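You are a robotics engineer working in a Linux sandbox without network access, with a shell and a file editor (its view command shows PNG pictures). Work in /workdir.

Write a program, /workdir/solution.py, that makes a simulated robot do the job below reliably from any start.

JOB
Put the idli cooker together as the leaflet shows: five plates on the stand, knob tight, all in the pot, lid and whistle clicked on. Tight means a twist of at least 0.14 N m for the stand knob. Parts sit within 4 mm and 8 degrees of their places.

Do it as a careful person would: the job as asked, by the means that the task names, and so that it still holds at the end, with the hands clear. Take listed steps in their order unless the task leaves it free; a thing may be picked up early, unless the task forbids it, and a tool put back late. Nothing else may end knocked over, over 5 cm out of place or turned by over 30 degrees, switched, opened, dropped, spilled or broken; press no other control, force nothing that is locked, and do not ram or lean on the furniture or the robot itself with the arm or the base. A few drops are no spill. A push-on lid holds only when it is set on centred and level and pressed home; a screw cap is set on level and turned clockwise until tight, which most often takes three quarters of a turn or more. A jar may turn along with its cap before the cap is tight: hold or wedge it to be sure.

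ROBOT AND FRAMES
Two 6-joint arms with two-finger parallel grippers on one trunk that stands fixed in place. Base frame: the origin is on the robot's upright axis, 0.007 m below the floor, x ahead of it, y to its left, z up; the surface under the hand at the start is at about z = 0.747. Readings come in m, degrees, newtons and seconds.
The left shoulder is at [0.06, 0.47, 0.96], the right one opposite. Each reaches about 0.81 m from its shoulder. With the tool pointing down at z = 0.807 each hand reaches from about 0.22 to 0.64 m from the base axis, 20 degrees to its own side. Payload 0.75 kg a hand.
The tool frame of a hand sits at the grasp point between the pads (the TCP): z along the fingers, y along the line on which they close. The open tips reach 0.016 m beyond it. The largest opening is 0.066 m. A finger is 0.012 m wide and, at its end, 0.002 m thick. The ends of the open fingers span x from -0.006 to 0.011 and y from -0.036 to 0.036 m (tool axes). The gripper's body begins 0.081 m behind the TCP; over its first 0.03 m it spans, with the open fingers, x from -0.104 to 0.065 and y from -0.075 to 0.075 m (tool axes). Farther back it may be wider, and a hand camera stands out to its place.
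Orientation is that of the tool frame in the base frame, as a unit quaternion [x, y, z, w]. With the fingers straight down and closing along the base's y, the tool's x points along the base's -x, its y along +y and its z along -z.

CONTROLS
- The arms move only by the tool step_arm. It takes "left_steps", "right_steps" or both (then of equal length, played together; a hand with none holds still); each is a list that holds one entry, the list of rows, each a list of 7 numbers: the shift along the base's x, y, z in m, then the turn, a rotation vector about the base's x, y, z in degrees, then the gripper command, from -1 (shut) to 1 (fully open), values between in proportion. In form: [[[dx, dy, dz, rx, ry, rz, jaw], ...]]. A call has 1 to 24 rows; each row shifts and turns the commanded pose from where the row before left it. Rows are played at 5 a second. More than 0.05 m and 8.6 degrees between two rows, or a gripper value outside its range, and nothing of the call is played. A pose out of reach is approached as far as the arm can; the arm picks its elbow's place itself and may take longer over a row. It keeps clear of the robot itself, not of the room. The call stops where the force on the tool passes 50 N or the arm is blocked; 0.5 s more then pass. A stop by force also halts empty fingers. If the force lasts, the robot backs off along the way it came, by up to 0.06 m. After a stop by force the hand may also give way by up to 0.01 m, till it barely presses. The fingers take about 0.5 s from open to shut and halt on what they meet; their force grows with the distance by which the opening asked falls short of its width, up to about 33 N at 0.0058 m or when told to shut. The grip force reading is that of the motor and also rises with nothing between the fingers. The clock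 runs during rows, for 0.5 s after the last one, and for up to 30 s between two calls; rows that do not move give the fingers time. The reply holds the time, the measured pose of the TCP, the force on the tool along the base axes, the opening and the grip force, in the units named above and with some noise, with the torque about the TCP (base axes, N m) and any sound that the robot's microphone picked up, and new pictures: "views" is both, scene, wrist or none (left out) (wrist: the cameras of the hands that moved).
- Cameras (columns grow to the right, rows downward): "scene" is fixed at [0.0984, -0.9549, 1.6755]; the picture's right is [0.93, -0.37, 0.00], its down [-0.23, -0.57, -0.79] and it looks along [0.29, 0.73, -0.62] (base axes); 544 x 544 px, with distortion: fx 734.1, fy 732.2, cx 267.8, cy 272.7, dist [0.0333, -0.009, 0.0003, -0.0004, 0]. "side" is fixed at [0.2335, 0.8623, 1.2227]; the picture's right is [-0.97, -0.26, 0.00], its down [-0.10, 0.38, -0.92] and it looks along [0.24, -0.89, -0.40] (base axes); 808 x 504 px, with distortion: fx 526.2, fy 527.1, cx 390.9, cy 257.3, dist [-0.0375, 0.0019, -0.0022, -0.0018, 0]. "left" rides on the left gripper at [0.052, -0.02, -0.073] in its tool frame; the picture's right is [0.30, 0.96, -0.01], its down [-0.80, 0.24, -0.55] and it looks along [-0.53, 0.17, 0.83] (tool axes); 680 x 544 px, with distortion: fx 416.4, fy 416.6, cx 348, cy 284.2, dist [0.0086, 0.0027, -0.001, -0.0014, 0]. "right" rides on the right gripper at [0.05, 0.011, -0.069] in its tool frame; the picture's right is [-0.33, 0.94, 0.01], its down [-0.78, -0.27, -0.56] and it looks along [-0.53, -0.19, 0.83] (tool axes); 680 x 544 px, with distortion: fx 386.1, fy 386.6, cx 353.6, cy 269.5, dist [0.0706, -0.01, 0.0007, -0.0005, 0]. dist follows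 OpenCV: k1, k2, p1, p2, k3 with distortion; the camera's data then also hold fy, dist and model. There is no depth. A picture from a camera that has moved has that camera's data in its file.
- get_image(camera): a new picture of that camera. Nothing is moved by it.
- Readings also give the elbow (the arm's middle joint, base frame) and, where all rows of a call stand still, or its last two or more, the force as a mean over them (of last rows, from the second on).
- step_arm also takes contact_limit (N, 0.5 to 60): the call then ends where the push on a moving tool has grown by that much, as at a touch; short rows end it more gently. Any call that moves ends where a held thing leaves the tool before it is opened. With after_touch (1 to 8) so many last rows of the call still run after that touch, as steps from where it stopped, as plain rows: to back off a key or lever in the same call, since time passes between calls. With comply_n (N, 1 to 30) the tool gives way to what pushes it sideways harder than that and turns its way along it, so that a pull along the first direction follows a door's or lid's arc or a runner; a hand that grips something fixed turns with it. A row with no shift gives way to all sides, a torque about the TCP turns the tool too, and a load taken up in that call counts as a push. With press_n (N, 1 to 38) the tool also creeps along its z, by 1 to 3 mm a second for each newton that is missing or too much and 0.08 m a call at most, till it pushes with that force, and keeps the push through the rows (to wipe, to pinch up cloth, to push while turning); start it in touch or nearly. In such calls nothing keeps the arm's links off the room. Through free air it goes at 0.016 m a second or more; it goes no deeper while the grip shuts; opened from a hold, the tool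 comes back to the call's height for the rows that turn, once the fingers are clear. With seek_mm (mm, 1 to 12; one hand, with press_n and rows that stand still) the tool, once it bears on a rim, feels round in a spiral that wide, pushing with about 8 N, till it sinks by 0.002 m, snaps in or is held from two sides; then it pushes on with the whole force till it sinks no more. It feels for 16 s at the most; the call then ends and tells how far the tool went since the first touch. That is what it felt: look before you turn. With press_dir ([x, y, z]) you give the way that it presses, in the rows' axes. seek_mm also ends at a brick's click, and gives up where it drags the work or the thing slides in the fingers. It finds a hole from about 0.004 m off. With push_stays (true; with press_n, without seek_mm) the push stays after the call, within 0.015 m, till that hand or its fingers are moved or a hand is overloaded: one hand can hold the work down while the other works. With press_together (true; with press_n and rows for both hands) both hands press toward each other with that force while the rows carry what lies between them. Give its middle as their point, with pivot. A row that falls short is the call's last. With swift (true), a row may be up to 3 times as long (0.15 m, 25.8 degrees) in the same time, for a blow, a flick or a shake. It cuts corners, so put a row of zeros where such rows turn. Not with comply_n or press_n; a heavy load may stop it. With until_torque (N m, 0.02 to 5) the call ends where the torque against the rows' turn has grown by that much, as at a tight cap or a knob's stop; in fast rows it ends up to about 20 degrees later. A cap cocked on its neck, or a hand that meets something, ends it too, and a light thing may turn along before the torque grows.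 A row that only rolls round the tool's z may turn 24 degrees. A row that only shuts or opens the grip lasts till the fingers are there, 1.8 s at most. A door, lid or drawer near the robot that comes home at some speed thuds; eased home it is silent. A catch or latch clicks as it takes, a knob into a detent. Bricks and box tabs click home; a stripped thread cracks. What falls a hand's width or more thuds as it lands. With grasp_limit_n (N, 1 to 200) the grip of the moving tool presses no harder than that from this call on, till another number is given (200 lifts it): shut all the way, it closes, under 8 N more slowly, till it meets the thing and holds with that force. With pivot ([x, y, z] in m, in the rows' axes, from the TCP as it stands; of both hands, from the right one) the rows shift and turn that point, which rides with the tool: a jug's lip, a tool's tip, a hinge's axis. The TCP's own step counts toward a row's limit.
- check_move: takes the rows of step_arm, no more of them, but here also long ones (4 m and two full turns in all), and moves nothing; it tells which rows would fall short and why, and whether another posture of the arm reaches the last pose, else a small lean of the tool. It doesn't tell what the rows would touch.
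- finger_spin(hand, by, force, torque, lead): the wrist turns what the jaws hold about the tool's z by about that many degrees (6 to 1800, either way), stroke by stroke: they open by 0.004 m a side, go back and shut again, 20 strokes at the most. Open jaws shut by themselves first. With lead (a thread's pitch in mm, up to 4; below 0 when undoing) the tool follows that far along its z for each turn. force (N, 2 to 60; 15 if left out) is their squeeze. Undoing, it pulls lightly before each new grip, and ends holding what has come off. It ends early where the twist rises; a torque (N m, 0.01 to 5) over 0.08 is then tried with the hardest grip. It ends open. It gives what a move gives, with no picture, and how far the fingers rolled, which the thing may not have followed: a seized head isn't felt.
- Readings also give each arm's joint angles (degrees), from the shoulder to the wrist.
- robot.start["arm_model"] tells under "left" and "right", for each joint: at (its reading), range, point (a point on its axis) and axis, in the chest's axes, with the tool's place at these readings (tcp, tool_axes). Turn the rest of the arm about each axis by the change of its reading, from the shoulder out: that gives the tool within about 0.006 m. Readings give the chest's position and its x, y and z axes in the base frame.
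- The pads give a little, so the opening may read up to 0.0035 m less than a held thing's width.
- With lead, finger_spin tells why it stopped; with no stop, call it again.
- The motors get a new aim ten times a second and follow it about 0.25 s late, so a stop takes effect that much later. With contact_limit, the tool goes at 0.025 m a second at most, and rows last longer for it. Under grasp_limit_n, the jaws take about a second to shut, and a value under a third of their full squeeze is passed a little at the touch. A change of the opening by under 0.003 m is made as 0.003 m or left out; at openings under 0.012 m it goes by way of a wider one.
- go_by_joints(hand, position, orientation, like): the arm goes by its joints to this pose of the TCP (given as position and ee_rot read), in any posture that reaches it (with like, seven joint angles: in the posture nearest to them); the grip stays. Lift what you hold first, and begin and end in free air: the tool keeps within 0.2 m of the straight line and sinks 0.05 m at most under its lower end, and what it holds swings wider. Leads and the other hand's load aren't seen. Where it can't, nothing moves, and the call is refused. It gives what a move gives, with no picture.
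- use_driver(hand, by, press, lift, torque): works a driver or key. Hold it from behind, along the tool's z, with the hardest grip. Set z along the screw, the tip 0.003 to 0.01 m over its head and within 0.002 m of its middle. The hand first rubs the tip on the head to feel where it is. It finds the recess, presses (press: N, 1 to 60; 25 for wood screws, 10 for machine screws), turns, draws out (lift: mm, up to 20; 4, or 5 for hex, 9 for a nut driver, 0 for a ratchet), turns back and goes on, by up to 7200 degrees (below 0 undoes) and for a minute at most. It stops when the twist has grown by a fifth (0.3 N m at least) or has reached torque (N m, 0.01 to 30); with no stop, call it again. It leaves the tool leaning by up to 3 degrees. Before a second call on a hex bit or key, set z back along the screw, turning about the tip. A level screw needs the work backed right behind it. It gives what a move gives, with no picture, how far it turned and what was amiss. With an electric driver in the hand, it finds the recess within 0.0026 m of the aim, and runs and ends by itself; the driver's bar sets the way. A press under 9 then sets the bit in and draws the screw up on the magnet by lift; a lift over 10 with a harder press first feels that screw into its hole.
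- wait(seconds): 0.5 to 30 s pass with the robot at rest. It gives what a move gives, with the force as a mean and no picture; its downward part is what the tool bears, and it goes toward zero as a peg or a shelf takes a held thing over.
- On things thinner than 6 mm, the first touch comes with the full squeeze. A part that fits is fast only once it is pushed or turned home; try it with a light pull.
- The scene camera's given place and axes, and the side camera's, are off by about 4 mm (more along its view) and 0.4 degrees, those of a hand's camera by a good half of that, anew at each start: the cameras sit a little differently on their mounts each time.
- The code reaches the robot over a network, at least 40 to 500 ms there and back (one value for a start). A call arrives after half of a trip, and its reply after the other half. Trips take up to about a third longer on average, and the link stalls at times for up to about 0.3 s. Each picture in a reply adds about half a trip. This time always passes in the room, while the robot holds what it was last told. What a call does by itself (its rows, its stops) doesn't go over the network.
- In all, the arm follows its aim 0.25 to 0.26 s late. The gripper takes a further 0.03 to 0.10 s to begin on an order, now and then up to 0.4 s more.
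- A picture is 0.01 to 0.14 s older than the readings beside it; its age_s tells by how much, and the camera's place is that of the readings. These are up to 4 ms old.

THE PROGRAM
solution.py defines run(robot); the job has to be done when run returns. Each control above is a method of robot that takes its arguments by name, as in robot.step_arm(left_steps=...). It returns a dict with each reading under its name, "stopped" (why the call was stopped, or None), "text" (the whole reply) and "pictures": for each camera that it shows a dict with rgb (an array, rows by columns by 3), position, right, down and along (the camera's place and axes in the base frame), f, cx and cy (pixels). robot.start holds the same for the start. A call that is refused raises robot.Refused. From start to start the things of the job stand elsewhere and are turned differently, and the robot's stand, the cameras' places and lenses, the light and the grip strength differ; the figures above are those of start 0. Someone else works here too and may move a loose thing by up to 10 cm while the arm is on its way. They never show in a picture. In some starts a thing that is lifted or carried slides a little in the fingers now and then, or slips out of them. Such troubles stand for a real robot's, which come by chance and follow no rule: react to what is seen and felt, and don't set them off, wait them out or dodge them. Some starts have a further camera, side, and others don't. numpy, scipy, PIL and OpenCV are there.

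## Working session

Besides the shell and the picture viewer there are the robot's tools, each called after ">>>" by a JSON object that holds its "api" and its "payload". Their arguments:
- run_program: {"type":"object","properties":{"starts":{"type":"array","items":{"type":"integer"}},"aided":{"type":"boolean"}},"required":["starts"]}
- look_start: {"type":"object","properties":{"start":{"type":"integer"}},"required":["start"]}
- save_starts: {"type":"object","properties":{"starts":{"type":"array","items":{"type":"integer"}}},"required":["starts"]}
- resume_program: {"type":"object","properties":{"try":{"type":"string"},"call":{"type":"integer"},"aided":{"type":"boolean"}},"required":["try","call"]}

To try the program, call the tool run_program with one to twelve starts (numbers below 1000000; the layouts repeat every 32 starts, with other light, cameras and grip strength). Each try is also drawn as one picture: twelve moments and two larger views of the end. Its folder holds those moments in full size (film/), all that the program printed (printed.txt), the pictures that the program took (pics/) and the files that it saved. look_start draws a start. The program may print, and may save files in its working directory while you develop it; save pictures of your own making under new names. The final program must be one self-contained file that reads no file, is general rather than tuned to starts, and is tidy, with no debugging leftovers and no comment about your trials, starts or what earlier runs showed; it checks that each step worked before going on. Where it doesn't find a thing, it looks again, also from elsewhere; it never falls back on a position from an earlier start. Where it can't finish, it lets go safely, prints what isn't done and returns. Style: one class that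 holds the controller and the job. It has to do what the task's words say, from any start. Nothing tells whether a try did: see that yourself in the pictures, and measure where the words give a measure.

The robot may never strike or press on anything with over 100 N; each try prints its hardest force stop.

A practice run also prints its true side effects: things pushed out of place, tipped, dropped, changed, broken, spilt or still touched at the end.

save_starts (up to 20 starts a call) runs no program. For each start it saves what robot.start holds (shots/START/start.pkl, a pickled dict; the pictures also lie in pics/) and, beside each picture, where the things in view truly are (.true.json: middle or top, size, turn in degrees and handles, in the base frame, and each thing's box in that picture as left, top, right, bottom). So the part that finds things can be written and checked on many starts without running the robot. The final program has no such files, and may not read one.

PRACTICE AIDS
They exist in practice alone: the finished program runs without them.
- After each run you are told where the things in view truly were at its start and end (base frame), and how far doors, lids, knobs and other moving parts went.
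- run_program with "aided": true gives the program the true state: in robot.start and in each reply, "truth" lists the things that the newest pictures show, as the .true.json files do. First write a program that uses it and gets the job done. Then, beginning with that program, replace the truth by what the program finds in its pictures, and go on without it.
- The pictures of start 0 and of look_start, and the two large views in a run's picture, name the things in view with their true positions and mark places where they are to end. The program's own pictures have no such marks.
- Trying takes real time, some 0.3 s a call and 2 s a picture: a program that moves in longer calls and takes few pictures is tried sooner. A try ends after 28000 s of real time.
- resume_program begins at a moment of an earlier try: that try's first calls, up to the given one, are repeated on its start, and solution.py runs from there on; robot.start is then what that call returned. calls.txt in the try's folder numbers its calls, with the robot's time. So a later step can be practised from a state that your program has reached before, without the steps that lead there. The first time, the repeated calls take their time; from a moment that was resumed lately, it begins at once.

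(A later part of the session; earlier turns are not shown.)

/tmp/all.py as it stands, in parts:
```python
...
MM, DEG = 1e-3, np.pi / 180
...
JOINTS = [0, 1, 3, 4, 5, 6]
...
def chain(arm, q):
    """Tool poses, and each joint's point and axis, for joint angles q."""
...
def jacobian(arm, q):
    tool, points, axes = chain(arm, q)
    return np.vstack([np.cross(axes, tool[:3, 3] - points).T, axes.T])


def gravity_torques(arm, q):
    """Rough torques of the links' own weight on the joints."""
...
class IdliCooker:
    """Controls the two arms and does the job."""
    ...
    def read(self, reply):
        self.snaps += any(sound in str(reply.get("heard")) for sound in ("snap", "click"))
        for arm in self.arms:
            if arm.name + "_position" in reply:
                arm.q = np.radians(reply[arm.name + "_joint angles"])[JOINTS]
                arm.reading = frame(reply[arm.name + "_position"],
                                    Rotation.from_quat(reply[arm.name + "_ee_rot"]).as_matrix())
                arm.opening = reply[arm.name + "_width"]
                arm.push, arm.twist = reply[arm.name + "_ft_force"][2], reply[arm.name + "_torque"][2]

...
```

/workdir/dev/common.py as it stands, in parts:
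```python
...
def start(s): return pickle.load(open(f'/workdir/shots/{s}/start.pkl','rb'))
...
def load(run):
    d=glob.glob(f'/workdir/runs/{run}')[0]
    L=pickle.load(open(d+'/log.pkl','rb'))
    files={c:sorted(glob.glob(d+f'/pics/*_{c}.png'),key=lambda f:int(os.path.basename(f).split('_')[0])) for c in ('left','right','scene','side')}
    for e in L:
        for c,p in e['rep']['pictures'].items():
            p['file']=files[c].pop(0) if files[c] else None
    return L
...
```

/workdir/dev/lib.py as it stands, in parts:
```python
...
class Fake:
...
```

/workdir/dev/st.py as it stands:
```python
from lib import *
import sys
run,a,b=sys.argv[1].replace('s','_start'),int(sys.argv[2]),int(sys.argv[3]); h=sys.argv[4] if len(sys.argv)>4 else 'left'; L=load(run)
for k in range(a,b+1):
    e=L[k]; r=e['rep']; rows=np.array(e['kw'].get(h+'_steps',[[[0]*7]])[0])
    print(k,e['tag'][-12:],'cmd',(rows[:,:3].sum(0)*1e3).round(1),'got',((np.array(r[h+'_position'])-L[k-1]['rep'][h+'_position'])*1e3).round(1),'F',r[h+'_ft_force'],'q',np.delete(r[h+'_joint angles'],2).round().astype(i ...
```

>>> {"api": "run_program", "payload": {"starts": [31,64,65,66,67,68,69,70], "aided": true}}

```text
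start 31: the program ran to its end; ended at 2149 s after 1441 calls; force stops 0; side effects: none; picture: runs/031_start31/film.png
truly, at the start (base frame, m): idli pot middle [0.562, -0.246, 0.821], turned -88.0 degrees; idli stand middle [0.403, -0.085, 0.812], turned 84.0 degrees; idli plate middle [0.4, 0.072, 0.76], turned -29.0 degrees; idli plate middle [0.359, 0.294, 0.757], turned -95.0 degrees; idli plate middle [0.542, 0.082, 0.76], turned -37.0 degrees; idli plate middle [0.57, 0.224, 0.76], turned -133.0 degrees; idli plate middle [0.587, -0.071, 0.76], turned -125.0 degrees; stand knob middle [0.345, -0.181, 0.756], turned -83.0 degrees; idli pot lid middle [0.345, -0.303, 0.77], turned -91.0 degrees; whistle middle [0.277, 0.03, 0.744], turned 85.0 degrees; green board middle [0.465, -0.031, 0.739], turned -92.0 degrees
truly, at the end (base frame, m): idli pot middle [0.367, 0.166, 0.821], turned -19.0 degrees; idli stand middle [0.369, 0.164, 0.816], turned -101.0 degrees; idli plate middle [0.369, 0.164, 0.774], turned 160.0 degrees; idli plate middle [0.369, 0.165, 0.856], turned 42.0 degrees; idli plate middle [0.369, 0.165, 0.815], turned -79.0 degrees; idli plate middle [0.369, 0.165, 0.835], turned -19.0 degrees; idli plate middle [0.369, 0.165, 0.795], turned -140.0 degrees; stand knob middle [0.369, 0.164, 0.883], turned 57.0 degrees; idli pot lid middle [0.367, 0.166, 0.916], turned -46.0 degrees; whistle middle [0.367, 0.166, 0.94], turned -151.0 degrees; yellow sweet box right front ear middle [0.524, -0.495, 0.734], turned to -0.0 degrees (shut 90.0, open 0.0); yellow sweet box right side middle [0.52, -0.597, 0.734], turned to 0.0 degrees (shut 90.0, open 0.0); yellow sweet box right back ear middle [0.516, -0.696, 0.734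], turned to 0.0 degrees (shut 90.0, open 0.0); yellow sweet box wall top middle [0.639, -0.476, 0.734], turned to -0.0 degrees (shut 90.0, open 0.0); yellow sweet box inner wall middle [0.639, -0.451, 0.734], turned to 0.0 degrees (shut 90.0, open 0.0); yellow sweet box front wall middle [0.638, -0.502, 0.734], turned to -0.0 degrees (shut 90.0, open 0.0)
truly, parts that move: yellow sweet box right front ear turns from 90 (shut) to 0 (open) degrees: -0 at the start, -0 to -0 on the way, -0 at the end; yellow sweet box right side turns from 90 (shut) to 0 (open) degrees: 0 at the start, 0 to 0 on the way, 0 at the end; yellow sweet box right back ear turns from 90 (shut) to 0 (open) degrees: 0 at the start, 0 to 0 on the way, 0 at the end; yellow sweet box wall top turns from 90 (shut) to 0 (open) degrees: -0 at the start, -0 to -0 on the way, -0 at the end; yellow sweet box inner wall turns from 90 (shut) to 0 (open) degrees: 0 at the start, 0 to 0 on the way, 0 at the end; yellow sweet box front wall turns from 90 (shut) to 0 (open) degrees: -0 at the start, -0 to -0 on the way, -0 at the end
Setback: the stand is off the pot's middle.
Setback: the stand is off the pot's middle.
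Setback: the stand is off the pot's middle.
The idli cooker is put together.

start 64: the program ran to its end; ended at 1722 s after 1043 calls; force stops 0; side effects: none; picture: runs/031_start64/film.png
truly, at the start (base frame, m): idli pot middle [0.547, -0.282, 0.834], turned 88.0 degrees; idli stand middle [0.444, 0.034, 0.825], turned 45.0 degrees; idli plate middle [0.426, 0.161, 0.774], turned 85.0 degrees; idli plate middle [0.387, 0.337, 0.774], turned 7.0 degrees; idli plate middle [0.582, 0.157, 0.774], turned -161.0 degrees; idli plate middle [0.586, 0.331, 0.774], turned 87.0 degrees; idli plate middle [0.578, 0.014, 0.774], turned 89.0 degrees; stand knob middle [0.302, 0.172, 0.758], turned -80.0 degrees; idli pot lid middle [0.361, -0.171, 0.783], turned -74.0 degrees; whistle middle [0.286, 0.058, 0.758], turned 129.0 degrees; green board middle [0.473, 0.052, 0.753], turned -97.0 degrees; yellow sweet box right front ear middle [0.495, -0.423, 0.749], turned to -0.0 degrees (shut 90.0, open 0.0); mango sweet middle [0.683, -0.29, 0.792], turned -97.0 degrees; mango sweet middle [0.695, -0.227, 0.792], turned 85.0 degrees; yellow sweet box inner wall middle [0.614, -0.388, 0.749], turned to 0.0 degrees (shut 90.0, open 0.0); yellow sweet box wall top middle [0.611, -0.413, 0.749], turned to -0.0 degrees (shut 90.0, open 0.0)
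truly, at the end (base frame, m): idli pot middle [0.381, 0.191, 0.834], turned 133.0 degrees; idli stand middle [0.382, 0.19, 0.829], turned -77.0 degrees; idli plate middle [0.382, 0.19, 0.788], turned -48.0 degrees; idli plate middle [0.382, 0.19, 0.868], turned -169.0 degrees; idli plate middle [0.382, 0.19, 0.828], turned 71.0 degrees; idli plate middle [0.382, 0.19, 0.848], turned 131.0 degrees; idli plate middle [0.382, 0.19, 0.808], turned 11.0 degrees; stand knob middle [0.382, 0.19, 0.894], turned 84.0 degrees; idli pot lid middle [0.381, 0.191, 0.928], turned -60.0 degrees; whistle middle [0.381, 0.191, 0.952], turned -97.0 degrees; yellow sweet box right side middle [0.483, -0.524, 0.749], turned to 0.0 degrees (shut 90.0, open 0.0); yellow sweet box right front ear middle [0.495, -0.423, 0.749], turned to -0.0 degrees (shut 90.0, open 0.0); yellow sweet box right back ear middle [0.471, -0.622, 0.749], turned to 0.0 degrees (shut 90.0, open 0.0); yellow sweet box middle [0.596, -0.538, 0.749], turned 173.0 degrees; yellow sweet box front wall middle [0.608, -0.439, 0.749], turned to -0.0 degrees (shut 90.0, open 0.0); yellow sweet box wall top middle [0.611, -0.413, 0.749], turned to -0.0 degrees (shut 90.0, open 0.0)
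truly, parts that move: yellow sweet box right front ear turns from 90 (shut) to 0 (open) degrees: -0 at the start, -0 to -0 on the way, -0 at the end; yellow sweet box inner wall turns from 90 (shut) to 0 (open) degrees: 0 at the start, 0 to 0 on the way, 0 at the end; yellow sweet box wall top turns from 90 (shut) to 0 (open) degrees: -0 at the start, -0 to -0 on the way, -0 at the end; yellow sweet box right side turns from 90 (shut) to 0 (open) degrees: 0 at the start, 0 to 0 on the way, 0 at the end; yellow sweet box right back ear turns from 90 (shut) to 0 (open) degrees: 0 at the start, 0 to 0 on the way, 0 at the end; yellow sweet box front wall turns from 90 (shut) to 0 (open) degrees: -0 at the start, -0 to -0 on the way, -0 at the end
Setback: the stand has moved.
The idli cooker is put together.

start 65: the program ran to its end; ended at 1637 s after 960 calls; force stops 0; side effects: none; picture: runs/031_start65/film.png
truly, at the start (base frame, m): idli pot middle [0.618, -0.084, 0.829], turned -83.0 degrees; idli stand middle [0.457, 0.078, 0.82], turned -51.0 degrees; idli plate middle [0.42, 0.194, 0.768], turned 83.0 degrees; idli plate middle [0.378, 0.413, 0.768], turned -56.0 degrees; idli plate middle [0.562, 0.244, 0.768], turned 166.0 degrees; idli plate middle [0.564, 0.403, 0.768], turned -140.0 degrees; idli plate middle [0.627, 0.091, 0.768], turned -128.0 degrees; stand knob middle [0.336, 0.089, 0.764], turned 64.0 degrees; idli pot lid middle [0.429, -0.195, 0.778], turned -84.0 degrees; whistle middle [0.324, 0.049, 0.763], turned 140.0 degrees; green board middle [0.502, 0.111, 0.746], turned -88.0 degrees; yellow sweet box right front ear middle [0.594, -0.347, 0.742], turned to -0.0 degrees (shut 90.0, open 0.0)
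truly, at the end (base frame, m): idli pot middle [0.383, 0.155, 0.829], turned -63.0 degrees; idli stand middle [0.383, 0.156, 0.824], turned 169.0 degrees; idli plate middle [0.383, 0.156, 0.782], turned -66.0 degrees; idli plate middle [0.383, 0.156, 0.864], turned 176.0 degrees; idli plate middle [0.383, 0.156, 0.823], turned 57.0 degrees; idli plate middle [0.382, 0.156, 0.844], turned 116.0 degrees; idli plate middle [0.383, 0.156, 0.803], turned -6.0 degrees; stand knob middle [0.383, 0.156, 0.891], turned -150.0 degrees; idli pot lid middle [0.383, 0.155, 0.924], turned -70.0 degrees; whistle middle [0.383, 0.155, 0.949], turned 154.0 degrees; yellow sweet box right side middle [0.597, -0.449, 0.742], turned to 0.0 degrees (shut 90.0, open 0.0); yellow sweet box right back ear middle [0.601, -0.548, 0.742], turned to 0.0 degrees (shut 90.0, open 0.0); yellow sweet box right front ear middle [0.594, -0.347, 0.742], turned to -0.0 degrees (shut 90.0, open 0.0)
truly, parts that move: yellow sweet box right front ear turns from 90 (shut) to 0 (open) degrees: -0 at the start, -0 to -0 on the way, -0 at the end; yellow sweet box right side turns from 90 (shut) to 0 (open) degrees: 0 at the start, 0 to 0 on the way, 0 at the end; yellow sweet box right back ear turns from 90 (shut) to 0 (open) degrees: 0 at the start, 0 to 0 on the way, 0 at the end; yellow sweet box inner wall turns from 90 (shut) to 0 (open) degrees: 0 at the start, 0 to 0 on the way, 0 at the end; yellow sweet box wall top turns from 90 (shut) to 0 (open) degrees: -0 at the start, -0 to -0 on the way, -0 at the end; yellow sweet box front wall turns from 90 (shut) to 0 (open) degrees: -0 at the start, -0 to -0 on the way, -0 at the end
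The idli cooker is put together.

start 66: the program ran to its end; ended at 2135 s after 1111 calls; force stops 23, the hardest at 50 N; side effects: none; picture: runs/031_start66/film.png
truly, at the start (base frame, m): idli pot middle [0.573, -0.187, 0.821], turned -73.0 degrees; idli stand middle [0.429, 0.022, 0.812], turned -85.0 degrees; idli plate middle [0.359, 0.121, 0.76], turned 114.0 degrees; idli plate middle [0.294, 0.368, 0.757], turned -151.0 degrees; idli plate middle [0.524, 0.163, 0.76], turned 179.0 degrees; idli plate middle [0.494, 0.313, 0.76], turned -170.0 degrees; idli plate middle [0.565, -0.004, 0.76], turned -97.0 degrees; stand knob middle [0.323, 0.012, 0.756], turned 64.0 degrees; idli pot lid middle [0.397, -0.152, 0.77], turned 60.0 degrees; whistle middle [0.301, -0.041, 0.755], turned 135.0 degrees; green board middle [0.445, 0.044, 0.738], turned -83.0 degrees
truly, at the end (base frame, m): idli pot middle [0.318, 0.111, 0.821], turned -45.0 degrees; idli stand middle [0.319, 0.111, 0.816], turned -66.0 degrees; idli plate middle [0.318, 0.111, 0.774], turned 136.0 degrees; idli plate middle [0.318, 0.111, 0.856], turned 16.0 degrees; idli plate middle [0.319, 0.112, 0.815], turned -104.0 degrees; idli plate middle [0.319, 0.112, 0.836], turned -45.0 degrees; idli plate middle [0.319, 0.112, 0.795], turned -165.0 degrees; stand knob middle [0.319, 0.111, 0.883], turned -178.0 degrees; idli pot lid middle [0.391, -0.023, 0.77], turned 43.0 degrees; whistle middle [0.301, -0.041, 0.755], turned 135.0 degrees; yellow sweet box right front ear middle [0.575, -0.405, 0.734], turned to -0.0 degrees (shut 90.0, open 0.0); napkin middle [0.585, 0.557, 0.747], its own corners [[0.567, 0.505, 0.733], [0.518, 0.594, 0.756], [0.533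, 0.582, 0.747], [0.659, 0.5, 0.733]], 29% lying open; yellow sweet box right side middle [0.587, -0.507, 0.734], turned to 0.0 degrees (shut 90.0, open 0.0); yellow sweet box right back ear middle [0.599, -0.604, 0.734], turned to 0.0 degrees (shut 90.0, open 0.0)
truly, parts that move: yellow sweet box right front ear turns from 90 (shut) to 0 (open) degrees: -0 at the start, -0 to -0 on the way, -0 at the end; yellow sweet box right side turns from 90 (shut) to 0 (open) degrees: 0 at the start, 0 to 0 on the way, 0 at the end; yellow sweet box right back ear turns from 90 (shut) to 0 (open) degrees: 0 at the start, 0 to 0 on the way, 0 at the end; yellow sweet box inner wall turns from 90 (shut) to 0 (open) degrees: 0 at the start, 0 to 0 on the way, 0 at the end; yellow sweet box wall top turns from 90 (shut) to 0 (open) degrees: -0 at the start, -0 to -0 on the way, -0 at the end; yellow sweet box front wall turns from 90 (shut) to 0 (open) degrees: -0 at the start, -0 to -0 on the way, -0 at the end
Setback: the arm was stopped on its way.
Setback: there is no free way for the hand.
Setback: the arm was stopped on its way.
Setback: the arm was stopped on its way.
Setback: the arm was stopped on its way.
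Setback: there is no free way for the hand.
Setback: the arm was stopped on its way.
Setback: the arm was stopped on its way.
Setback: the arm was stopped on its way.
Setback: the arm was stopped on its way.
Setback: the arm was stopped on its way.
Not done: lid clicked on, whistle clicked on.

start 67: the program ran to its end; ended at 1604 s after 948 calls; force stops 0; side effects: none; picture: runs/031_start67/film.png
truly, at the start (base frame, m): idli pot middle [0.539, -0.189, 0.838], turned -110.0 degrees; idli stand middle [0.4, -0.02, 0.829], turned -158.0 degrees; idli plate middle [0.352, 0.118, 0.776], turned 80.0 degrees; idli plate middle [0.329, 0.354, 0.775], turned 143.0 degrees; idli plate middle [0.508, 0.14, 0.776], turned 172.0 degrees; idli plate middle [0.549, 0.283, 0.776], turned -149.0 degrees; idli plate middle [0.563, -0.024, 0.776], turned -125.0 degrees; stand knob middle [0.28, -0.014, 0.772], turned 130.0 degrees; idli pot lid middle [0.383, -0.27, 0.786], turned 39.0 degrees; whistle middle [0.385, -0.094, 0.771], turned 79.0 degrees; green board middle [0.439, 0.038, 0.754], turned -91.0 degrees
truly, at the end (base frame, m): idli pot middle [0.334, 0.123, 0.838], turned -117.0 degrees; idli stand middle [0.334, 0.123, 0.833], turned -82.0 degrees; idli plate middle [0.334, 0.123, 0.853], turned 63.0 degrees; idli plate middle [0.334, 0.123, 0.874], turned 123.0 degrees; idli plate middle [0.335, 0.123, 0.832], turned 4.0 degrees; idli plate middle [0.335, 0.124, 0.791], turned -118.0 degrees; idli plate middle [0.335, 0.123, 0.811], turned -57.0 degrees; stand knob middle [0.334, 0.123, 0.901], turned -107.0 degrees; idli pot lid middle [0.334, 0.123, 0.935], turned 69.0 degrees; whistle middle [0.334, 0.123, 0.96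], turned 124.0 degrees; yellow sweet box right side middle [0.508, -0.501, 0.75], turned to 0.0 degrees (shut 90.0, open 0.0); yellow sweet box right front ear middle [0.51, -0.399, 0.75], turned to -0.0 degrees (shut 90.0, open 0.0); yellow sweet box right back ear middle [0.507, -0.599, 0.75], turned to 0.0 degrees (shut 90.0, open 0.0); yellow sweet box middle [0.622, -0.502, 0.75], turned 179.0 degrees; yellow sweet box front wall middle [0.624, -0.403, 0.75], turned to -0.0 degrees (shut 90.0, open 0.0); yellow sweet box wall top middle [0.624, -0.377, 0.75], turned to -0.0 degrees (shut 90.0, open 0.0)
truly, parts that move: yellow sweet box right side turns from 90 (shut) to 0 (open) degrees: 0 at the start, 0 to 0 on the way, 0 at the end; yellow sweet box right front ear turns from 90 (shut) to 0 (open) degrees: -0 at the start, -0 to -0 on the way, -0 at the end; yellow sweet box right back ear turns from 90 (shut) to 0 (open) degrees: 0 at the start, 0 to 0 on the way, 0 at the end; yellow sweet box front wall turns from 90 (shut) to 0 (open) degrees: -0 at the start, -0 to -0 on the way, -0 at the end; yellow sweet box right lid wing turns from 90 (shut) to 0 (open) degrees: 0 at the start, 0 to 0 on the way, 0 at the end; yellow sweet box inner wall turns from 90 (shut) to 0 (open) degrees: 0 at the start, 0 to 0 on the way, 0 at the end; yellow sweet box wall top turns from 90 (shut) to 0 (open) degrees: -0 at the start, -0 to -0 on the way, -0 at the end
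Setback: the plate slipped out of the fingers.
The idli cooker is put together.

start 68: the program ran to its end; ended at 1900 s after 954 calls; force stops 0; side effects: none; picture: runs/031_start68/film.png
truly, at the start (base frame, m): idli pot middle [0.54, -0.233, 0.838], turned -100.0 degrees; idli stand middle [0.42, -0.051, 0.829], turned 60.0 degrees; idli plate middle [0.397, 0.097, 0.776], turned 13.0 degrees; idli plate middle [0.374, 0.275, 0.776], turned -109.0 degrees; idli plate middle [0.557, 0.12, 0.776], turned 113.0 degrees; idli plate middle [0.549, 0.279, 0.776], turned -56.0 degrees; idli plate middle [0.553, -0.051, 0.776], turned -89.0 degrees; stand knob middle [0.279, -0.072, 0.772], turned 16.0 degrees; idli pot lid middle [0.325, -0.233, 0.786], turned 148.0 degrees; whistle middle [0.315, 0.006, 0.771], turned -5.0 degrees; green board middle [0.459, 0.001, 0.754], turned -95.0 degrees; yellow sweet box right front ear middle [0.493, -0.465, 0.749], turned to -0.0 degrees (shut 90.0, open 0.0); mango sweet middle [0.677, -0.327, 0.794], turned 84.0 degrees; yellow sweet box inner wall middle [0.611, -0.427, 0.749], turned to 0.0 degrees (shut 90.0, open 0.0); mango sweet middle [0.687, -0.264, 0.794], turned 87.0 degrees; yellow sweet box wall top middle [0.608, -0.452, 0.749], turned to -0.0 degrees (shut 90.0, open 0.0)
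truly, at the end (base frame, m): idli pot middle [0.36, 0.148, 0.838], turned -45.0 degrees; idli stand middle [0.361, 0.147, 0.833], turned -80.0 degrees; idli plate middle [0.361, 0.147, 0.853], turned -45.0 degrees; idli plate middle [0.361, 0.147, 0.874], turned 15.0 degrees; idli plate middle [0.361, 0.147, 0.832], turned -106.0 degrees; idli plate middle [0.361, 0.147, 0.791], turned 129.0 degrees; idli plate middle [0.361, 0.147, 0.811], turned -167.0 degrees; stand knob middle [0.361, 0.147, 0.901], turned 169.0 degrees; idli pot lid middle [0.36, 0.148, 0.935], turned 163.0 degrees; whistle middle [0.36, 0.148, 0.96], turned 55.0 degrees; yellow sweet box right front ear middle [0.493, -0.465, 0.749], turned to -0.0 degrees (shut 90.0, open 0.0); yellow sweet box right side middle [0.483, -0.567, 0.749], turned to 0.0 degrees (shut 90.0, open 0.0); yellow sweet box right back ear middle [0.474, -0.665, 0.749], turned to 0.0 degrees (shut 90.0, open 0.0); yellow sweet box front wall middle [0.606, -0.478, 0.749], turned to -0.0 degrees (shut 90.0, open 0.0); yellow sweet box wall top middle [0.608, -0.452, 0.749], turned to -0.0 degrees (shut 90.0, open 0.0); yellow sweet box inner wall middle [0.611, -0.427, 0.749], turned to 0.0 degrees (shut 90.0, open 0.0)
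truly, parts that move: yellow sweet box right front ear turns from 90 (shut) to 0 (open) degrees: -0 at the start, -0 to -0 on the way, -0 at the end; yellow sweet box inner wall turns from 90 (shut) to 0 (open) degrees: 0 at the start, 0 to 0 on the way, 0 at the end; yellow sweet box wall top turns from 90 (shut) to 0 (open) degrees: -0 at the start, -0 to -0 on the way, -0 at the end; yellow sweet box right side turns from 90 (shut) to 0 (open) degrees: 0 at the start, 0 to 0 on the way, 0 at the end; yellow sweet box right back ear turns from 90 (shut) to 0 (open) degrees: 0 at the start, 0 to 0 on the way, 0 at the end; yellow sweet box front wall turns from 90 (shut) to 0 (open) degrees: -0 at the start, -0 to -0 on the way, -0 at the end
Setback: the stand has moved.
The idli cooker is put together.

start 69: the program ran to its end; ended at 1372 s after 886 calls; force stops 0; side effects: none; picture: runs/031_start69/film.png
truly, at the start (base frame, m): idli pot middle [0.55, -0.039, 0.832], turned -90.0 degrees; idli stand middle [0.378, 0.148, 0.823], turned 61.0 degrees; idli plate middle [0.329, 0.276, 0.771], turned 59.0 degrees; idli plate middle [0.289, 0.438, 0.771], turned -29.0 degrees; idli plate middle [0.504, 0.323, 0.771], turned -143.0 degrees; idli plate middle [0.51, 0.509, 0.771], turned -86.0 degrees; idli plate middle [0.552, 0.141, 0.771], turned 109.0 degrees; stand knob middle [0.295, 0.125, 0.767], turned -158.0 degrees; idli pot lid middle [0.387, -0.057, 0.781], turned 84.0 degrees; whistle middle [0.344, 0.075, 0.767], turned 150.0 degrees; green board middle [0.434, 0.187, 0.75], turned -83.0 degrees
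truly, at the end (base frame, m): idli pot middle [0.338, 0.131, 0.832], turned -73.0 degrees; idli stand middle [0.339, 0.131, 0.827], turned 169.0 degrees; idli plate middle [0.339, 0.131, 0.846], turned 108.0 degrees; idli plate middle [0.339, 0.131, 0.866], turned 168.0 degrees; idli plate middle [0.339, 0.13, 0.786], turned -69.0 degrees; idli plate middle [0.339, 0.131, 0.826], turned 16.0 degrees; idli plate middle [0.339, 0.131, 0.806], turned 1.0 degrees; stand knob middle [0.339, 0.131, 0.892], turned -10.0 degrees; idli pot lid middle [0.338, 0.131, 0.925], turned 39.0 degrees; whistle middle [0.338, 0.131, 0.949], turned -180.0 degrees; yellow sweet box right back ear middle [0.585, -0.462, 0.746], turned to 0.0 degrees (shut 90.0, open 0.0); yellow sweet box right side middle [0.574, -0.364, 0.746], turned to 0.0 degrees (shut 90.0, open 0.0); green board middle [0.434, 0.187, 0.75], turned -83.0 degrees; yellow sweet box right lid wing middle [0.606, -0.558, 0.746], turned to 0.0 degrees (shut 90.0, open 0.0); yellow sweet box right front ear middle [0.562, -0.263, 0.746], turned to -0.0 degrees (shut 90.0, open 0.0)
truly, parts that move: yellow sweet box right back ear turns from 90 (shut) to 0 (open) degrees: 0 at the start, 0 to 0 on the way, 0 at the end; yellow sweet box right side turns from 90 (shut) to 0 (open) degrees: 0 at the start, 0 to 0 on the way, 0 at the end; yellow sweet box right lid wing turns from 90 (shut) to 0 (open) degrees: 0 at the start, 0 to 0 on the way, 0 at the end; yellow sweet box right front ear turns from 90 (shut) to 0 (open) degrees: -0 at the start, -0 to -0 on the way, -0 at the end; yellow sweet box inner wall turns from 90 (shut) to 0 (open) degrees: 0 at the start, 0 to 0 on the way, 0 at the end; yellow sweet box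 wall top turns from 90 (shut) to 0 (open) degrees: -0 at the start, -0 to -0 on the way, -0 at the end; yellow sweet box front wall turns from 90 (shut) to 0 (open) degrees: -0 at the start, -0 to -0 on the way, -0 at the end
The idli cooker is put together.

start 70: the program ran to its end; ended at 1546 s after 836 calls; force stops 0; side effects: none; picture: runs/031_start70/film.png
truly, at the start (base frame, m): idli pot middle [0.551, -0.109, 0.821], turned -93.0 degrees; idli stand middle [0.441, 0.074, 0.811], turned -135.0 degrees; idli plate middle [0.373, 0.197, 0.759], turned 92.0 degrees; idli plate middle [0.38, 0.447, 0.755], turned 97.0 degrees; idli plate middle [0.554, 0.218, 0.759], turned 82.0 degrees; idli plate middle [0.57, 0.366, 0.759], turned 87.0 degrees; idli plate middle [0.572, 0.071, 0.759], turned 119.0 degrees; stand knob middle [0.357, 0.063, 0.755], turned -143.0 degrees; idli pot lid middle [0.38, -0.122, 0.769], turned 157.0 degrees; whistle middle [0.278, -0.007, 0.743], turned 22.0 degrees; green board middle [0.468, 0.103, 0.738], turned -93.0 degrees
truly, at the end (base frame, m): idli pot middle [0.366, 0.141, 0.821], turned -60.0 degrees; idli stand middle [0.365, 0.142, 0.815], turned -135.0 degrees; idli plate middle [0.365, 0.141, 0.835], turned -60.0 degrees; idli plate middle [0.365, 0.141, 0.855], turned 0.0 degrees; idli plate middle [0.365, 0.141, 0.814], turned -121.0 degrees; idli plate middle [0.365, 0.141, 0.794], turned 179.0 degrees; idli plate middle [0.365, 0.142, 0.774], turned 120.0 degrees; stand knob middle [0.365, 0.142, 0.882], turned 57.0 degrees; idli pot lid middle [0.366, 0.141, 0.915], turned 172.0 degrees; whistle middle [0.366, 0.141, 0.939], turned -23.0 degrees; yellow sweet box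 right side middle [0.515, -0.463, 0.734], turned to 0.0 degrees (shut 90.0, open 0.0); yellow sweet box right back ear middle [0.51, -0.562, 0.734], turned to 0.0 degrees (shut 90.0, open 0.0); yellow sweet box right front ear middle [0.52, -0.362, 0.734], turned to -0.0 degrees (shut 90.0, open 0.0); yellow sweet box right lid wing middle [0.515, -0.66, 0.734], turned to 0.0 degrees (shut 90.0, open 0.0); yellow sweet box middle [0.629, -0.469, 0.734], turned 177.0 degrees; yellow sweet box back wall middle [0.624, -0.568, 0.734], turned to -0.0 degrees (shut 90.0, open 0.0)
truly, parts that move: yellow sweet box right side turns from 90 (shut) to 0 (open) degrees: 0 at the start, 0 to 0 on the way, 0 at the end; yellow sweet box right back ear turns from 90 (shut) to 0 (open) degrees: 0 at the start, 0 to 0 on the way, 0 at the end; yellow sweet box right front ear turns from 90 (shut) to 0 (open) degrees: -0 at the start, -0 to -0 on the way, -0 at the end; yellow sweet box right lid wing turns from 90 (shut) to 0 (open) degrees: 0 at the start, 0 to 0 on the way, 0 at the end; yellow sweet box back wall turns from 90 (shut) to 0 (open) degrees: -0 at the start, -0 to -0 on the way, -0 at the end; yellow sweet box inner wall turns from 90 (shut) to 0 (open) degrees: 0 at the start, 0 to 0 on the way, 0 at the end; yellow sweet box front wall turns from 90 (shut) to 0 (open) degrees: -0 at the start, -0 to -0 on the way, -0 at the end; yellow sweet box wall top turns from 90 (shut) to 0 (open) degrees: -0 at the start, -0 to -0 on the way, -0 at the end
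The idli cooker is put together.
```

```bash
cd /workdir/dev; python3 ev.py 031 | cut -c5-; grep "Set\|!\|File" id2.txt | cut -c1-200; sed 's/ t[0-9]*\] */] /' ../runs/031_start66/out.txt | grep -B8 -A7 -m1 "STOP" | cut -c1-150
```

```text
start31 t2148 st2.8/4 kn120.6 lid0.0/143.2 wh0.0/39.2 stag[60, 61, 60, 61] top61 tilt0.0 tw2 0.42 R3 
start64 t1722 st1.4/4 kn121.0 lid0.0/145.0 wh0.0/38.0 stag[59, 60, 60, 60] top58 tilt0.0 tw6 0.28 R1 
start65 t1637 st1.0/4 kn120.6 lid0.0/144.1 wh0.0/38.2 stag[60, 63, 59, 60] top59 tilt0.0 tw2 0.42 R0 
start66 t2134 st1.0/4 kn120.8 lid152.6/0.0 wh91.8/0.0 stag[59, 61, 59, 61] top61 tilt0.0 tw7 0.28 R11 
start67 t1603 st0.0/4 kn120.2 lid0.0/143.3 wh0.0/38.5 stag[61, 61, 59, 60] top60 tilt0.0 tw2 0.43 R1 
start68 t1899 st1.4/4 kn120.2 lid0.0/143.3 wh0.0/38.5 stag[64, 61, 61, 60] top60 tilt0.0 tw2 0.32 R1 
start69 t1371 st1.0/4 kn121.0 lid0.0/144.0 wh0.0/38.0 stag[70, 15, 92, 60] top61 tilt0.0 tw3 0.31 R0 
start70 t1545 st1.4/4 kn120.4 lid0.0/143.1 wh0.0/38.5 stag[59, 60, 61, 60] top60 tilt0.0 tw2 0.42 R0 
25 46s pl10 st0>^3 pl37>^5 !room-5 pl0 pl0 pl0 pl0 (mv plate) pl0 kn0 wh0> R:po37>^3 st0 li20 wh0 
[732] travel left <340.0 460.0 1060.0 y0 t0.0> -> None 
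[735] travel right <535.5 -225.1 938.4 y-27 t10.0> -> None 
[736] sight view736 pot -> True  <568.4 -159.2 743.9 y-72 t0.0>
[738] settle right <536.1 -225.0 916.4 y-27 t10.0> 0.0015 -> None  at <536.4 -224.6 917.5 y-27 t9.7> F5.2 T-0.03 w33.8
[742] lower right <536.1 -225.0 889.4 y-27 t10.0> 0.0035 -> False  at <533.4 -226.4 888.2 y-27 t9.4> F6.2 T0.00 w33.8
[746] settle right <536.1 -225.0 888.4 y-27 t10.0> -> None  at <536.2 -224.4 889.0 y-27 t10.0> F-0.3 T-0.02 w33.8
[747] -> None  grip <52.5 -51.1 144.0 y45 t10.0> w1.8
[750] put_down right <320.0 110.0 744.4 y-45 t0.0>
[751] STOP stopped in row 6 (right hand): the arm was blocked; the commanded pose is now the measured one
[753] STOP stopped in row 9 (right hand): the force on the tool passed its limit at 50 N (the readings are from after the stop); the commanded pose is
[754] RAISE travel right <321.0 36.8 916.4 y0 t10.0> : the arm was stopped on its way
[754] ease left -> None  at <339.1 460.7 1060.9 y-0 t0.2> F4.4 T0.02 w65.9
[754] ease right -> None  at <491.9 -176.2 935.6 y-21 t8.6> F-16.1 T0.02 w2.9
[754] unload right
[754] put_down right <320.0 110.0 744.4 y-45 t0.0>
[756] travel right <321.0 36.8 916.4 y0 t10.0> -> None 
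```

```bash
cd /workdir/dev; python3 st.py 031s66 748 756 right | cut -c1-135; sed 's/ t[0-9]*\] */] /' ../runs/031_start66/out.txt | awk '/click_on/{f=1} f' | grep -v "sight\|ease\|settle\|lower\|-> None $" | cut -c1-120 | head -44
```

```text
748 g/shift/take cmd [ 0.8  0.  51.9] got [-2.7 -0.8 13.8] F [6.0, 2.0, -14.9] q [29 37 66 -5 74 58] 
749 g/shift/take cmd [ 2.7 -1.4 15. ] got [ 2.3 -1.4  5.4] F [16.6, 9.8, -15.5] q [29 36 65 -5 74 58] 
750 g/shift/take cmd [-1.7  3.4  9.4] got [-0.9  2.4  0.7] F [17.7, 9.7, -20.1] q [29 36 65 -5 74 58] 
751 _down/travel cmd [-216.   241.3   14.4] got [-10.4   4.4  10.1] F [-8.7, -6.4, -5.8] q [30 36 63 -5 79 57] stopped in row 6 (right 
752 _down/travel cmd [ 2.1  1.5 47.6] got [ 2.2  0.3 18.5] F [7.2, 4.0, -13.5] q [30 36 60 -5 83 57] 
753 _down/travel cmd [-143.9  170.9  -17.7] got [-37.9  42.6 -19.9] F [-17.7, -13.7, -8.7] q [36 36 64 -5 81 59] stopped in row 9 (righ
754 _down/travel cmd [ 1.9  1.7 47. ] got [ 2.7  0.9 19.6] F [1.5, 1.1, -16.1] q [36 36 60 -5 85 58] 
755 _down/travel cmd [-170.1  212.9  -32.8] got [-169.   209.5   -9.6] F [-12.3, -26.3, -9.7] q [64 44 48 -6 83 65] 
756 _down/travel cmd [ 0.3  0.7 -1.6] got [ 0.5  0.8 -1.8] F [-11.3, -23.7, -8.8] q [64 44 48 -6 83 65] 
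[876] click_on lid pot 0.151 0.142 plate 4
[876] fetch lid pot (0.142)
[876] plan_fit lid pot (0.142) arr(24,) [0.0, 0.1745, 0.3491, 0.5236] -> (inf None None) 
[876] shift lid
[876] plan_shift lid None -> (0.7274 <1.4 1.4 40.2 y45 t0.0> <410.0 -70.0 744.4 y0 t0.0> right) 
[876] take right lid <1.4 1.4 40.2 y45 t0.0>
[876] grasp right lid <1.4 1.4 40.2 y45 t0.0>
[898] -> None  grip <0.9 0.9 39.4 y45 t0.0> w24.8
[899] put_down right <410.0 -70.0 744.4 y0 t0.0>
[901] check_grip right -> view901  grip <1.4 0.8 39.4 y45 t0.4> w24.8
[911] let_go right
[916] -> True 
[916] plan_fit lid pot (0.142) arr(24,) [0.0, 0.1745, 0.3491, 0.5236] -> (1.573 <-1.5 0.9 41.0 y-30 t20.0> -0.5236) 
[916] take left lid <-1.5 0.9 41.0 y-30 t20.0>
[916] grasp left lid <-1.5 0.9 41.0 y-30 t20.0>
[946] -> None  grip <-1.7 1.0 39.9 y-30 t20.0> w24.8
[948] STOP stopped in row 5 (left hand): the force on the tool passed its limit at 50 N (the readings are from after the
[949] -> -0.5236 
[949] line_up pot 0.151 -0.5236 plate 4
[950] STOP stopped in row 3 (left hand): the force on the tool passed its limit at 50 N (the readings are from after the
[951] RAISE travel left <317.3 110.9 965.1 y-60 t20.0> : there is no free way for the hand
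[952] STOP stopped in row 7 (left hand): the force on the tool passed its limit at 50 N (the readings are from after the
[952] unload left
[952] put_down left <520.0 80.0 744.4 y-15 t0.0>
[953] STOP stopped in row 14 (left hand): the force on the tool passed its limit at 50 N (the readings are from after th
[955] STOP stopped in row 13 (left hand): the force on the tool passed its limit at 50 N (the readings are from after th
[956] RAISE travel left <518.6 81.4 812.3 y-45 t20.0> : the arm was stopped on its way
[956] unload left
[956] put_down left <520.0 50.0 744.4 y-15 t0.0>
[957] STOP stopped in row 10 (left hand): the force on the tool passed its limit at 50 N (the readings are from after th
[960] STOP stopped in row 11 (left hand): the force on the tool passed its limit at 50 N (the readings are from after th
[962] RAISE travel left <518.6 51.4 812.3 y-45 t20.0> : the arm was stopped on its way
[962] unload left
[963] !! left hand out of reach, approached as far as the arm can : row 2 (row 2: the arm is stretched; short by 0.012 m
[963] let_go left
[966] !! left hand out of reach, approached as far as the arm can : row 7 (row 7: the arm is stretched; short by 0.011 m
[967] search lid
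[968] !! left hand out of reach, approached as far as the arm can : row 10 (row 10: the arm is stretched; short by 0.009
[970] !! left hand out of reach, approached as far as the arm can : row 1 (row 1: the arm is stretched; short by 0.018 m
[971] !! left hand out of reach, approached as far as the arm can : row 11 (row 11: the arm is stretched; short by 0.004
[971] RAISE travel left <419.7 67.7 996.9 y-87 t0.0> : the arm was stopped on its way
[971] search lid
[974] review 
[980] click_on lid pot 0.151 0.142 plate 4
```

```bash
cd /workdir/dev; python3 st.py 031s66 946 972 left | cut -c1-125 | sed 's/  */ /g'; python3 - <<'E'
from common import *
L=load('031_start66')
for k in (751,948,968,970): print(k,[ (a,b) for a,b in L[k]['rep'].items() if 'reach' in a or 'allow' in a])
print(L[0]['rep']['arm_model']['left']['joints'][3] if 'joints' in L[0]['rep']['arm_model']['left'] else list(L[0]['rep']['arm_model']['left'])[:5])
E
sed -n 107,180p ../src/p1_geo.py
```

```text
946 h/take/grasp cmd [0. 0. 0.] got [ 0.6 -0.8 0.3] F [-8.4, 16.6, 2.7] q [ 60 61 45 -11 58 34] 
947 n/fetch/take cmd [ 2.9 -5.1 58.8] got [-3.5 4.9 4.9] F [6.0, -11.5, -17.8] q [ 60 60 44 -11 60 33] 
948 n/fetch/take cmd [ 4.9 -0. 23.4] got [-0.2 0.2 -0.4] F [-5.9, 10.4, -2.3] q [ 60 60 44 -11 61 33] stopped in row 5 
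949 n/fetch/take cmd [ 9.8 -9.8 56.6] got [ 2.2 -1.3 3.8] F [6.3, -11.4, -18.9] q [ 60 60 44 -11 61 34] 
950 ne_up/travel cmd [-20.8 26.5 172.9] got [-1.4 2.1 -2.3] F [-11.6, 20.6, -2.5] q [ 60 60 44 -11 61 34] stopped in ro
951 ne_up/travel cmd [ 4.5 -8. 56.2] got [ 1.8 -2.5 15.6] F [2.5, -2.9, -15.8] q [ 60 60 41 -10 64 33] 
952 start cmd [-0.1 0.5 34.3] got [ 0.7 -2.6 12.7] F [2.4, -3.8, -0.7] q [ 60 60 39 -10 66 32] stopped in row 7 (left ha
953 _down/travel cmd [37.2 27.1 80.9] got [ 2.4 1.8 36. ] F [-11.0, 21.3, -4.9] q [60 60 32 -9 74 30] stopped in row 14 (lef
954 _down/travel cmd [ 0.9 -1.8 24.7] got [ 0.7 -2.5 26.6] F [-18.4, 32.7, -7.1] q [60 61 26 -9 79 30] 
955 _down/travel cmd [25.8 18.5 23.2] got [ 10.2 8.3 -15.5] F [-7.6, 12.1, -4.4] q [58 61 28 -8 77 27] stopped in row 13 (l
956 _down/travel cmd [ 0.8 -1.5 24.6] got [ 1. -1.8 26.5] F [-9.5, 16.1, -4.1] q [58 64 17 -8 85 26] 
957 _down/travel cmd [41.2 33.7 9.3] got [ 9.2 13.5 -43.2] F [-17.4, 26.6, -4.8] q [56 64 23 -7 81 23] stopped in row 10 (
958 _down/travel cmd [ 0.7 -1.3 24.4] got [ 0.3 -1.8 21.4] F [-5.9, 9.3, -4.1] q [56 67 15 -7 86 23] 
959 _down/travel cmd [22. 9.2 27.9] got [19.1 9. 0.3] F [-0.9, -0.3, -12.7] q [54 67 15 -5 85 18] 
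960 _down/travel cmd [19. 14.6 0.3] got [ 4.6 10. -34.5] F [-0.4, 0.2, -4.8] q [53 67 21 -4 81 16] stopped in row 11 (le
961 _down/travel cmd [ 0.4 -1. 23.9] got [-0.7 0.9 13.2] F [-5.8, 9.1, -8.7] q [53 68 17 -4 85 16] 
962 _down/travel cmd [-0.1 0.1 0.4] got [0. 0. 0.1] F [-6.7, 8.9, -6.7] q [53 68 17 -4 85 16] 
963 unload/lower cmd [ 2.7 -3.6 23.5] got [ 1.6 -2.3 9.8] F [2.6, -3.6, -9.8] q [53 68 14 -4 86 16] 
964 /let_go/ease cmd [ 0.5 -1.4 11.4] got [-0.4 0.4 -2.9] F [2.0, -2.2, -15.5] q [53 70 11 -4 88 16] 
965 nload/let_go cmd [0. 0. 0.] got [ 1.4 -2.8 19.1] F [0.6, -1.2, -5.8] q [53 68 11 -4 88 16] 
966 nload/let_go cmd [-5.8 7.4 78.8] got [ 1.6 -1.4 42.6] F [2.2, -2.1, -7.6] q [53 64 11 -4 88 15] 
967 nload/let_go cmd [0. 0. 0.] got [-0.1 0.1 0.1] F [2.1, -2.1, -7.5] q [53 64 11 -4 88 15] 
968 earch/travel cmd [-31.9 81.6 103.9] got [-4.4 5.9 57.8] F [-0.7, 2.4, -10.0] q [53 60 10 -4 91 15] 
969 earch/travel cmd [-5.7 7.4 52.3] got [-6.2 7.3 48.5] F [1.7, -1.8, -7.1] q [53 54 12 -4 92 15] 
970 earch/travel cmd [-9. 27.6 25. ] got [-0.7 1.2 7.8] F [2.0, -2.1, -7.3] q [53 53 12 -4 92 15] 
971 earch/travel cmd [-7.9 10.3 49.7] got [-5.9 7.3 50.3] F [2.4, -2.5, -5.9] q [53 49 11 -4 93 15] 
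972 earch/travel cmd [-50.2 106.6 20.5] got [-48.9 107.2 31.5] F [19.8, -20.4, 12.6] q [ 46 37 22 6 116 -34] 
751 [("right joints allow a turn about the tool's z of", [110.0, -230.0])]
948 [("left joints allow a turn about the tool's z of", [200.0, -140.0])]
968 [('left hand out of reach, approached as far as the arm can', 'row 10 (row 10: the arm is stretched; short by 0.009 m and 0.0 degrees)'), ("left joints allow a turn about the tool's z of", [190.0, -160.0])]
970 [('left hand out of reach, approached as far as the arm can', 'row 1 (row 1: the arm is stretched; short by 0.018 m and 2.0 degrees)'), ("left joints allow a turn about the tool's z of", [190.0, -160.0])]
['at', 'range', 'point', 'axis', 'slides']
def gravity_torques(arm, q):
    """Rough torques of the links' own weight on the joints."""
    tool, points, axes = chain(arm, q)
    ends = np.concatenate([points[..., 1:, :], tool[..., None, :3, 3]], -2)
    weights = 9.81 * LINK_MASSES
    beyond = np.triu(np.ones((6, 6))) * weights
    moments = beyond @ ((points + ends) / 2) - beyond.sum(1)[:, None] * points
    return (axes * np.cross(moments, [0, 0, -1])).sum(-1)


def sag(arm, q):
    return GIVE * gravity_torques(arm, q)


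def friction(arm, q):
    return FRICTION + LOAD_FRICTION * abs(gravity_torques(arm, q))


def strain(arm, q):
    """By how much a heavy load in these postures is more than the shoulder can raise."""
    reach = norm(chain(arm, q)[0][..., :2, 3] - arm.shoulder[:2], axis=-1)
    return gravity_torques(arm, q)[..., 1] + HEAVY_LOAD * reach - SHOULDER_LIMIT


def shoulder_lag(arm, q):
    """How far the shoulder stays below a path of postures with a heavy load: once strained, it only sinks."""
    strained = np.maximum.accumulate(strain(arm, q) > 0)
    return np.where(strained, np.maximum.accumulate(q[:, 1] * strained) - q[:, 1], 0)


def true_tool(arm, q, faults):
    """Where the tool truly is at readings q, given the arm's faults (see FAULT_SPREAD)."""
    angles = (q + faults[..., 12:18] + faults[..., 18:24] * np.sin(q)
              + faults[..., 24:30] * np.cos(q) + faults[..., 30:36] * gravity_torques(arm, q))
    seat = nudged(frame(arm.shoulder), faults[..., 6:12]) @ frame(-arm.shoulder)
    return seat @ chain(arm, angles)[0]


def solve_joints(arm, tool):
    """Joint angles (elbow up, wrist bent down) for tool poses; stretched where too far."""
    side = arm.axes[0, 2]
    upper = norm(arm.points[2] - arm.points[1])
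    fore = norm(arm.points[4] - arm.points[2])
    wrist = tool[..., :3, 3] - norm(arm.tool[:3, 3] - arm.points[4]) * tool[..., :3, 2] - arm.shoulder
    heading = np.arctan2(wrist[..., 1], wrist[..., 0])
    span = norm(wrist, axis=-1)
    rise = np.arcsin(wrist[..., 2] / span)
    at_shoulder = np.arccos(np.clip((upper**2 + span**2 - fore**2) / (2 * upper * span), -1, 1))
    bend = np.arccos(np.clip((span**2 - upper**2 - fore**2) / (2 * upper * fore), -1, 1))
    pitch = bend - rise - at_shoulder
    forearm = rot(heading[..., None] * [0, 0, 1]) @ rot(pitch[..., None] * [0, 1, 0])
    m = np.swapaxes(forearm, -1, -2) @ tool[..., :3, :3]
    crank = np.arccos((arm.points[2] - arm.points[1])[2] / upper) - arm.at[1]
    q = np.stack([side * heading, np.pi / 2 - rise - at_shoulder - crank, bend + crank,
                  side * np.arctan2(m[..., 1, 2], -m[..., 2, 2]), np.arccos(np.clip(m[..., 0, 2], -1, 1)),
                  side * np.arctan2(m[..., 0, 1], -m[..., 0, 0])], -1)
    return q


def joints_for(arm, tool):
    """The readings at which the tool truly stands at these poses."""
    q = solve_joints(arm, tool)
    for _ in range(3):
        q = solve_joints(arm, chain(arm, q)[0] @ inv(true_tool(arm, q, arm.faults)) @ tool)
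    return q


def leeway(arm, q):
    """How far postures are from a joint's limit, a straight elbow or a straight wrist."""
    limits = np.minimum(q - arm.limits[:, 0], arm.limits[:, 1] - q).min(-1) - 5 * DEG
    return np.minimum.reduce([limits, q[..., 2] - 27 * DEG, q[..., 4] - 14 * DEG, 100 * DEG - abs(q[..., 3])])


def hand_axes(heading, tilt):
```

```bash
cd /workdir/dev; cat > t12.py <<'E'
from lib import *
import re
d=IdliCooker(Fake(start(0))); rows=[]
for f in sorted(glob.glob('/workdir/runs/02[689]*/out.txt')+glob.glob('/workdir/runs/03*/out.txt')):
    o=open(f).read(); L=pickle.load(open(f[:-7]+'log.pkl','rb'))
    for m in re.finditer(r'\[(\d+) t\d+\]\s+take (\w+) (\w+)',o):
        k=int(m[1]); h=m[2]; a=getattr(d,h)
        js=[j for j in range(k+1,min(k+45,len(L))) if L[j]['tag'].endswith('take')][:1]
        if not js: continue
        j=js[0]; r=L[j]['rep']; q=np.radians(r[h+'_joint angles'])[JOINTS]; q0=np.radians(L[j-1]['rep'][h+'_joint angles'])[JOINTS]
        tau=-jacobian(a,q).T@np.r_[r[h+'_ft_force'],r[h+'_torque']]; g=gravity_torques(a,q)[1]
        rows.append((f.split('/')[-2].replace('_start','s'),h[0],m[3],g,tau[1]*-1,(L[j]['aim'][h][0][1]-q[1])/DEG,(q[1]-q0[1])/DEG,(r[h+'_position'][2]-L[j-1]['rep'][h+'_position'][2])*1e3,norm(chain(a,q)[0][:2,3]-a.shoulder[:2])))
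pickle.dump(rows,open('lift.pkl','wb'))
for kinds,n in ((('lid',),12),(('plate','knob','whistle'),8),(('pot',),9)):
    R=sorted([r for r in rows if r[2] in kinds],key=lambda r:-(r[3]+abs(r[4])))
    for r in R[:n]: print('%s %s %s g%.1f tau%.1f lead%.1f dq%.1f dz%.0f r%.2f'%r)
E
python3 t12.py
```

```text
031s66 l lid g9.1 tau9.9 lead0.1 dq-0.3 dz5 r0.63
031s66 l lid g9.2 tau8.8 lead-0.2 dq-0.4 dz5 r0.63
026s16 l lid g9.2 tau8.2 lead-1.1 dq-1.4 dz20 r0.64
031s31 l lid g8.8 tau7.9 lead-1.3 dq-1.8 dz20 r0.62
031s66 l lid g9.1 tau7.3 lead-2.1 dq-0.4 dz3 r0.63
028s13 l lid g9.4 tau7.0 lead0.4 dq-1.4 dz14 r0.67
028s25 l lid g9.0 tau7.3 lead-1.5 dq-0.9 dz16 r0.63
028s20 l lid g9.0 tau7.0 lead-1.1 dq-1.7 dz23 r0.63
030s0 l lid g8.7 tau7.2 lead-1.4 dq-1.7 dz22 r0.62
029s19 l lid g9.1 tau6.8 lead1.0 dq-1.6 dz20 r0.65
031s70 l lid g9.2 tau6.6 lead-0.9 dq-2.2 dz24 r0.67
031s66 r lid g8.9 tau6.7 lead-1.9 dq0.0 dz16 r0.60
031s31 l plate g9.2 tau7.3 lead-0.6 dq-2.3 dz20 r0.67
028s25 l plate g9.4 tau6.8 lead-0.6 dq-0.1 dz26 r0.69
031s70 l plate g9.2 tau6.9 lead-1.5 dq-2.0 dz23 r0.65
026s17 l plate g9.3 tau6.7 lead-1.1 dq-2.3 dz23 r0.69
031s31 r plate g9.2 tau6.7 lead-0.5 dq-2.6 dz26 r0.66
030s11 r plate g9.3 tau6.5 lead1.6 dq-2.3 dz26 r0.68
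031s65 l plate g9.4 tau6.4 lead0.7 dq-1.6 dz20 r0.68
030s31 r plate g9.2 tau6.5 lead1.8 dq-2.3 dz25 r0.66
026s16 r pot g8.6 tau10.8 lead-3.3 dq-0.2 dz6 r0.65
026s19 r pot g8.9 tau10.3 lead0.3 dq-0.5 dz3 r0.68
026s8 r pot g8.6 tau10.1 lead-2.9 dq0.1 dz11 r0.63
026s13 r pot g8.7 tau9.5 lead-2.9 dq-0.1 dz9 r0.64
029s19 r pot g9.0 tau8.9 lead-2.9 dq0.0 dz21 r0.69
026s15 r pot g8.3 tau9.4 lead0.4 dq-0.7 dz11 r0.63
026s15 r pot g8.3 tau9.4 lead0.4 dq-0.7 dz11 r0.63
030s30 l pot g7.7 tau9.5 lead1.0 dq-1.1 dz11 r0.61
028s21 r pot g7.7 tau9.5 lead0.6 dq-0.8 dz11 r0.59
```

```bash
cd /workdir/dev; cat > t13.py <<'E'
from lib import *
import re
d=IdliCooker(Fake(start(0))); out=[]
for f in sorted(glob.glob('/workdir/runs/02[689]*/out.txt')+glob.glob('/workdir/runs/03*/out.txt')):
    L=pickle.load(open(f[:-7]+'log.pkl','rb')); a=d.left; h='left'; D={}
    for j in range(1,len(L)):
        r=L[j]['rep']; tag=L[j]['tag']
        if 'left_steps' not in L[j]['kw']: continue
        q=np.radians(r[h+'_joint angles'])[JOINTS]; q0=np.radians(L[j-1]['rep'][h+'_joint angles'])[JOINTS]
        dq=(q[1]-q0[1])/DEG; w=r['left_width']*1e3
        key=('up' if dq<-.2 else 'dn' if dq>.2 else None)
        if not key or 'travel' in tag: continue
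        kind='free' if w>32 else 'lid' if 'click_on' in tag and w>22 else 'stack' if 'fill_pot' in tag and w>22 else None
        if kind: D.setdefault(kind+key,[]).append(((jacobian(a,q).T@np.r_[r[h+'_ft_force'],r[h+'_torque']])[1],gravity_torques(a,q)[1],norm(chain(a,q)[0][:2,3]-a.shoulder[:2])))
    if 'stackdn' not in D: continue
    m={k:np.median(v,0) for k,v in D.items()}; dn=m['freedn'][0]/m['freedn'][1]
    w=lambda k:(m[k][0]-dn*m[k][1])/m[k][2] if k in m else np.nan
    out.append((m['freeup'][0]/m['freeup'][1],dn,w('stackdn'),w('liddn'),f.split('/')[-2][9:]))
print(' | '.join('%.2f %.2f st%.1f li%.1f s%s'%o for o in sorted(out)[::-1][:9]+sorted(out)[:12:3]))
E
python3 t13.py
```

```text
0.55 -0.11 st-0.2 li-1.9 s65 | 0.55 -0.29 st1.6 li0.8 s25 | 0.54 -0.31 st1.9 linan s19 | 0.54 -0.32 st1.4 linan s19 | 0.53 -0.33 st2.1 li-0.3 s19 | 0.52 -0.22 st3.7 li-1.6 s26 | 0.51 -0.26 st4.4 linan s11 | 0.50 -0.23 st3.0 li-1.2 s13 | 0.50 -0.27 st2.8 li-1.1 s8 | 0.17 -0.28 st3.6 li-0.8 s69 | 0.25 -0.28 st2.5 li-1.3 s30 | 0.31 -0.32 st3.4 li-1.8 s17 | 0.35 -0.19 st0.1 li-1.4 s21
```

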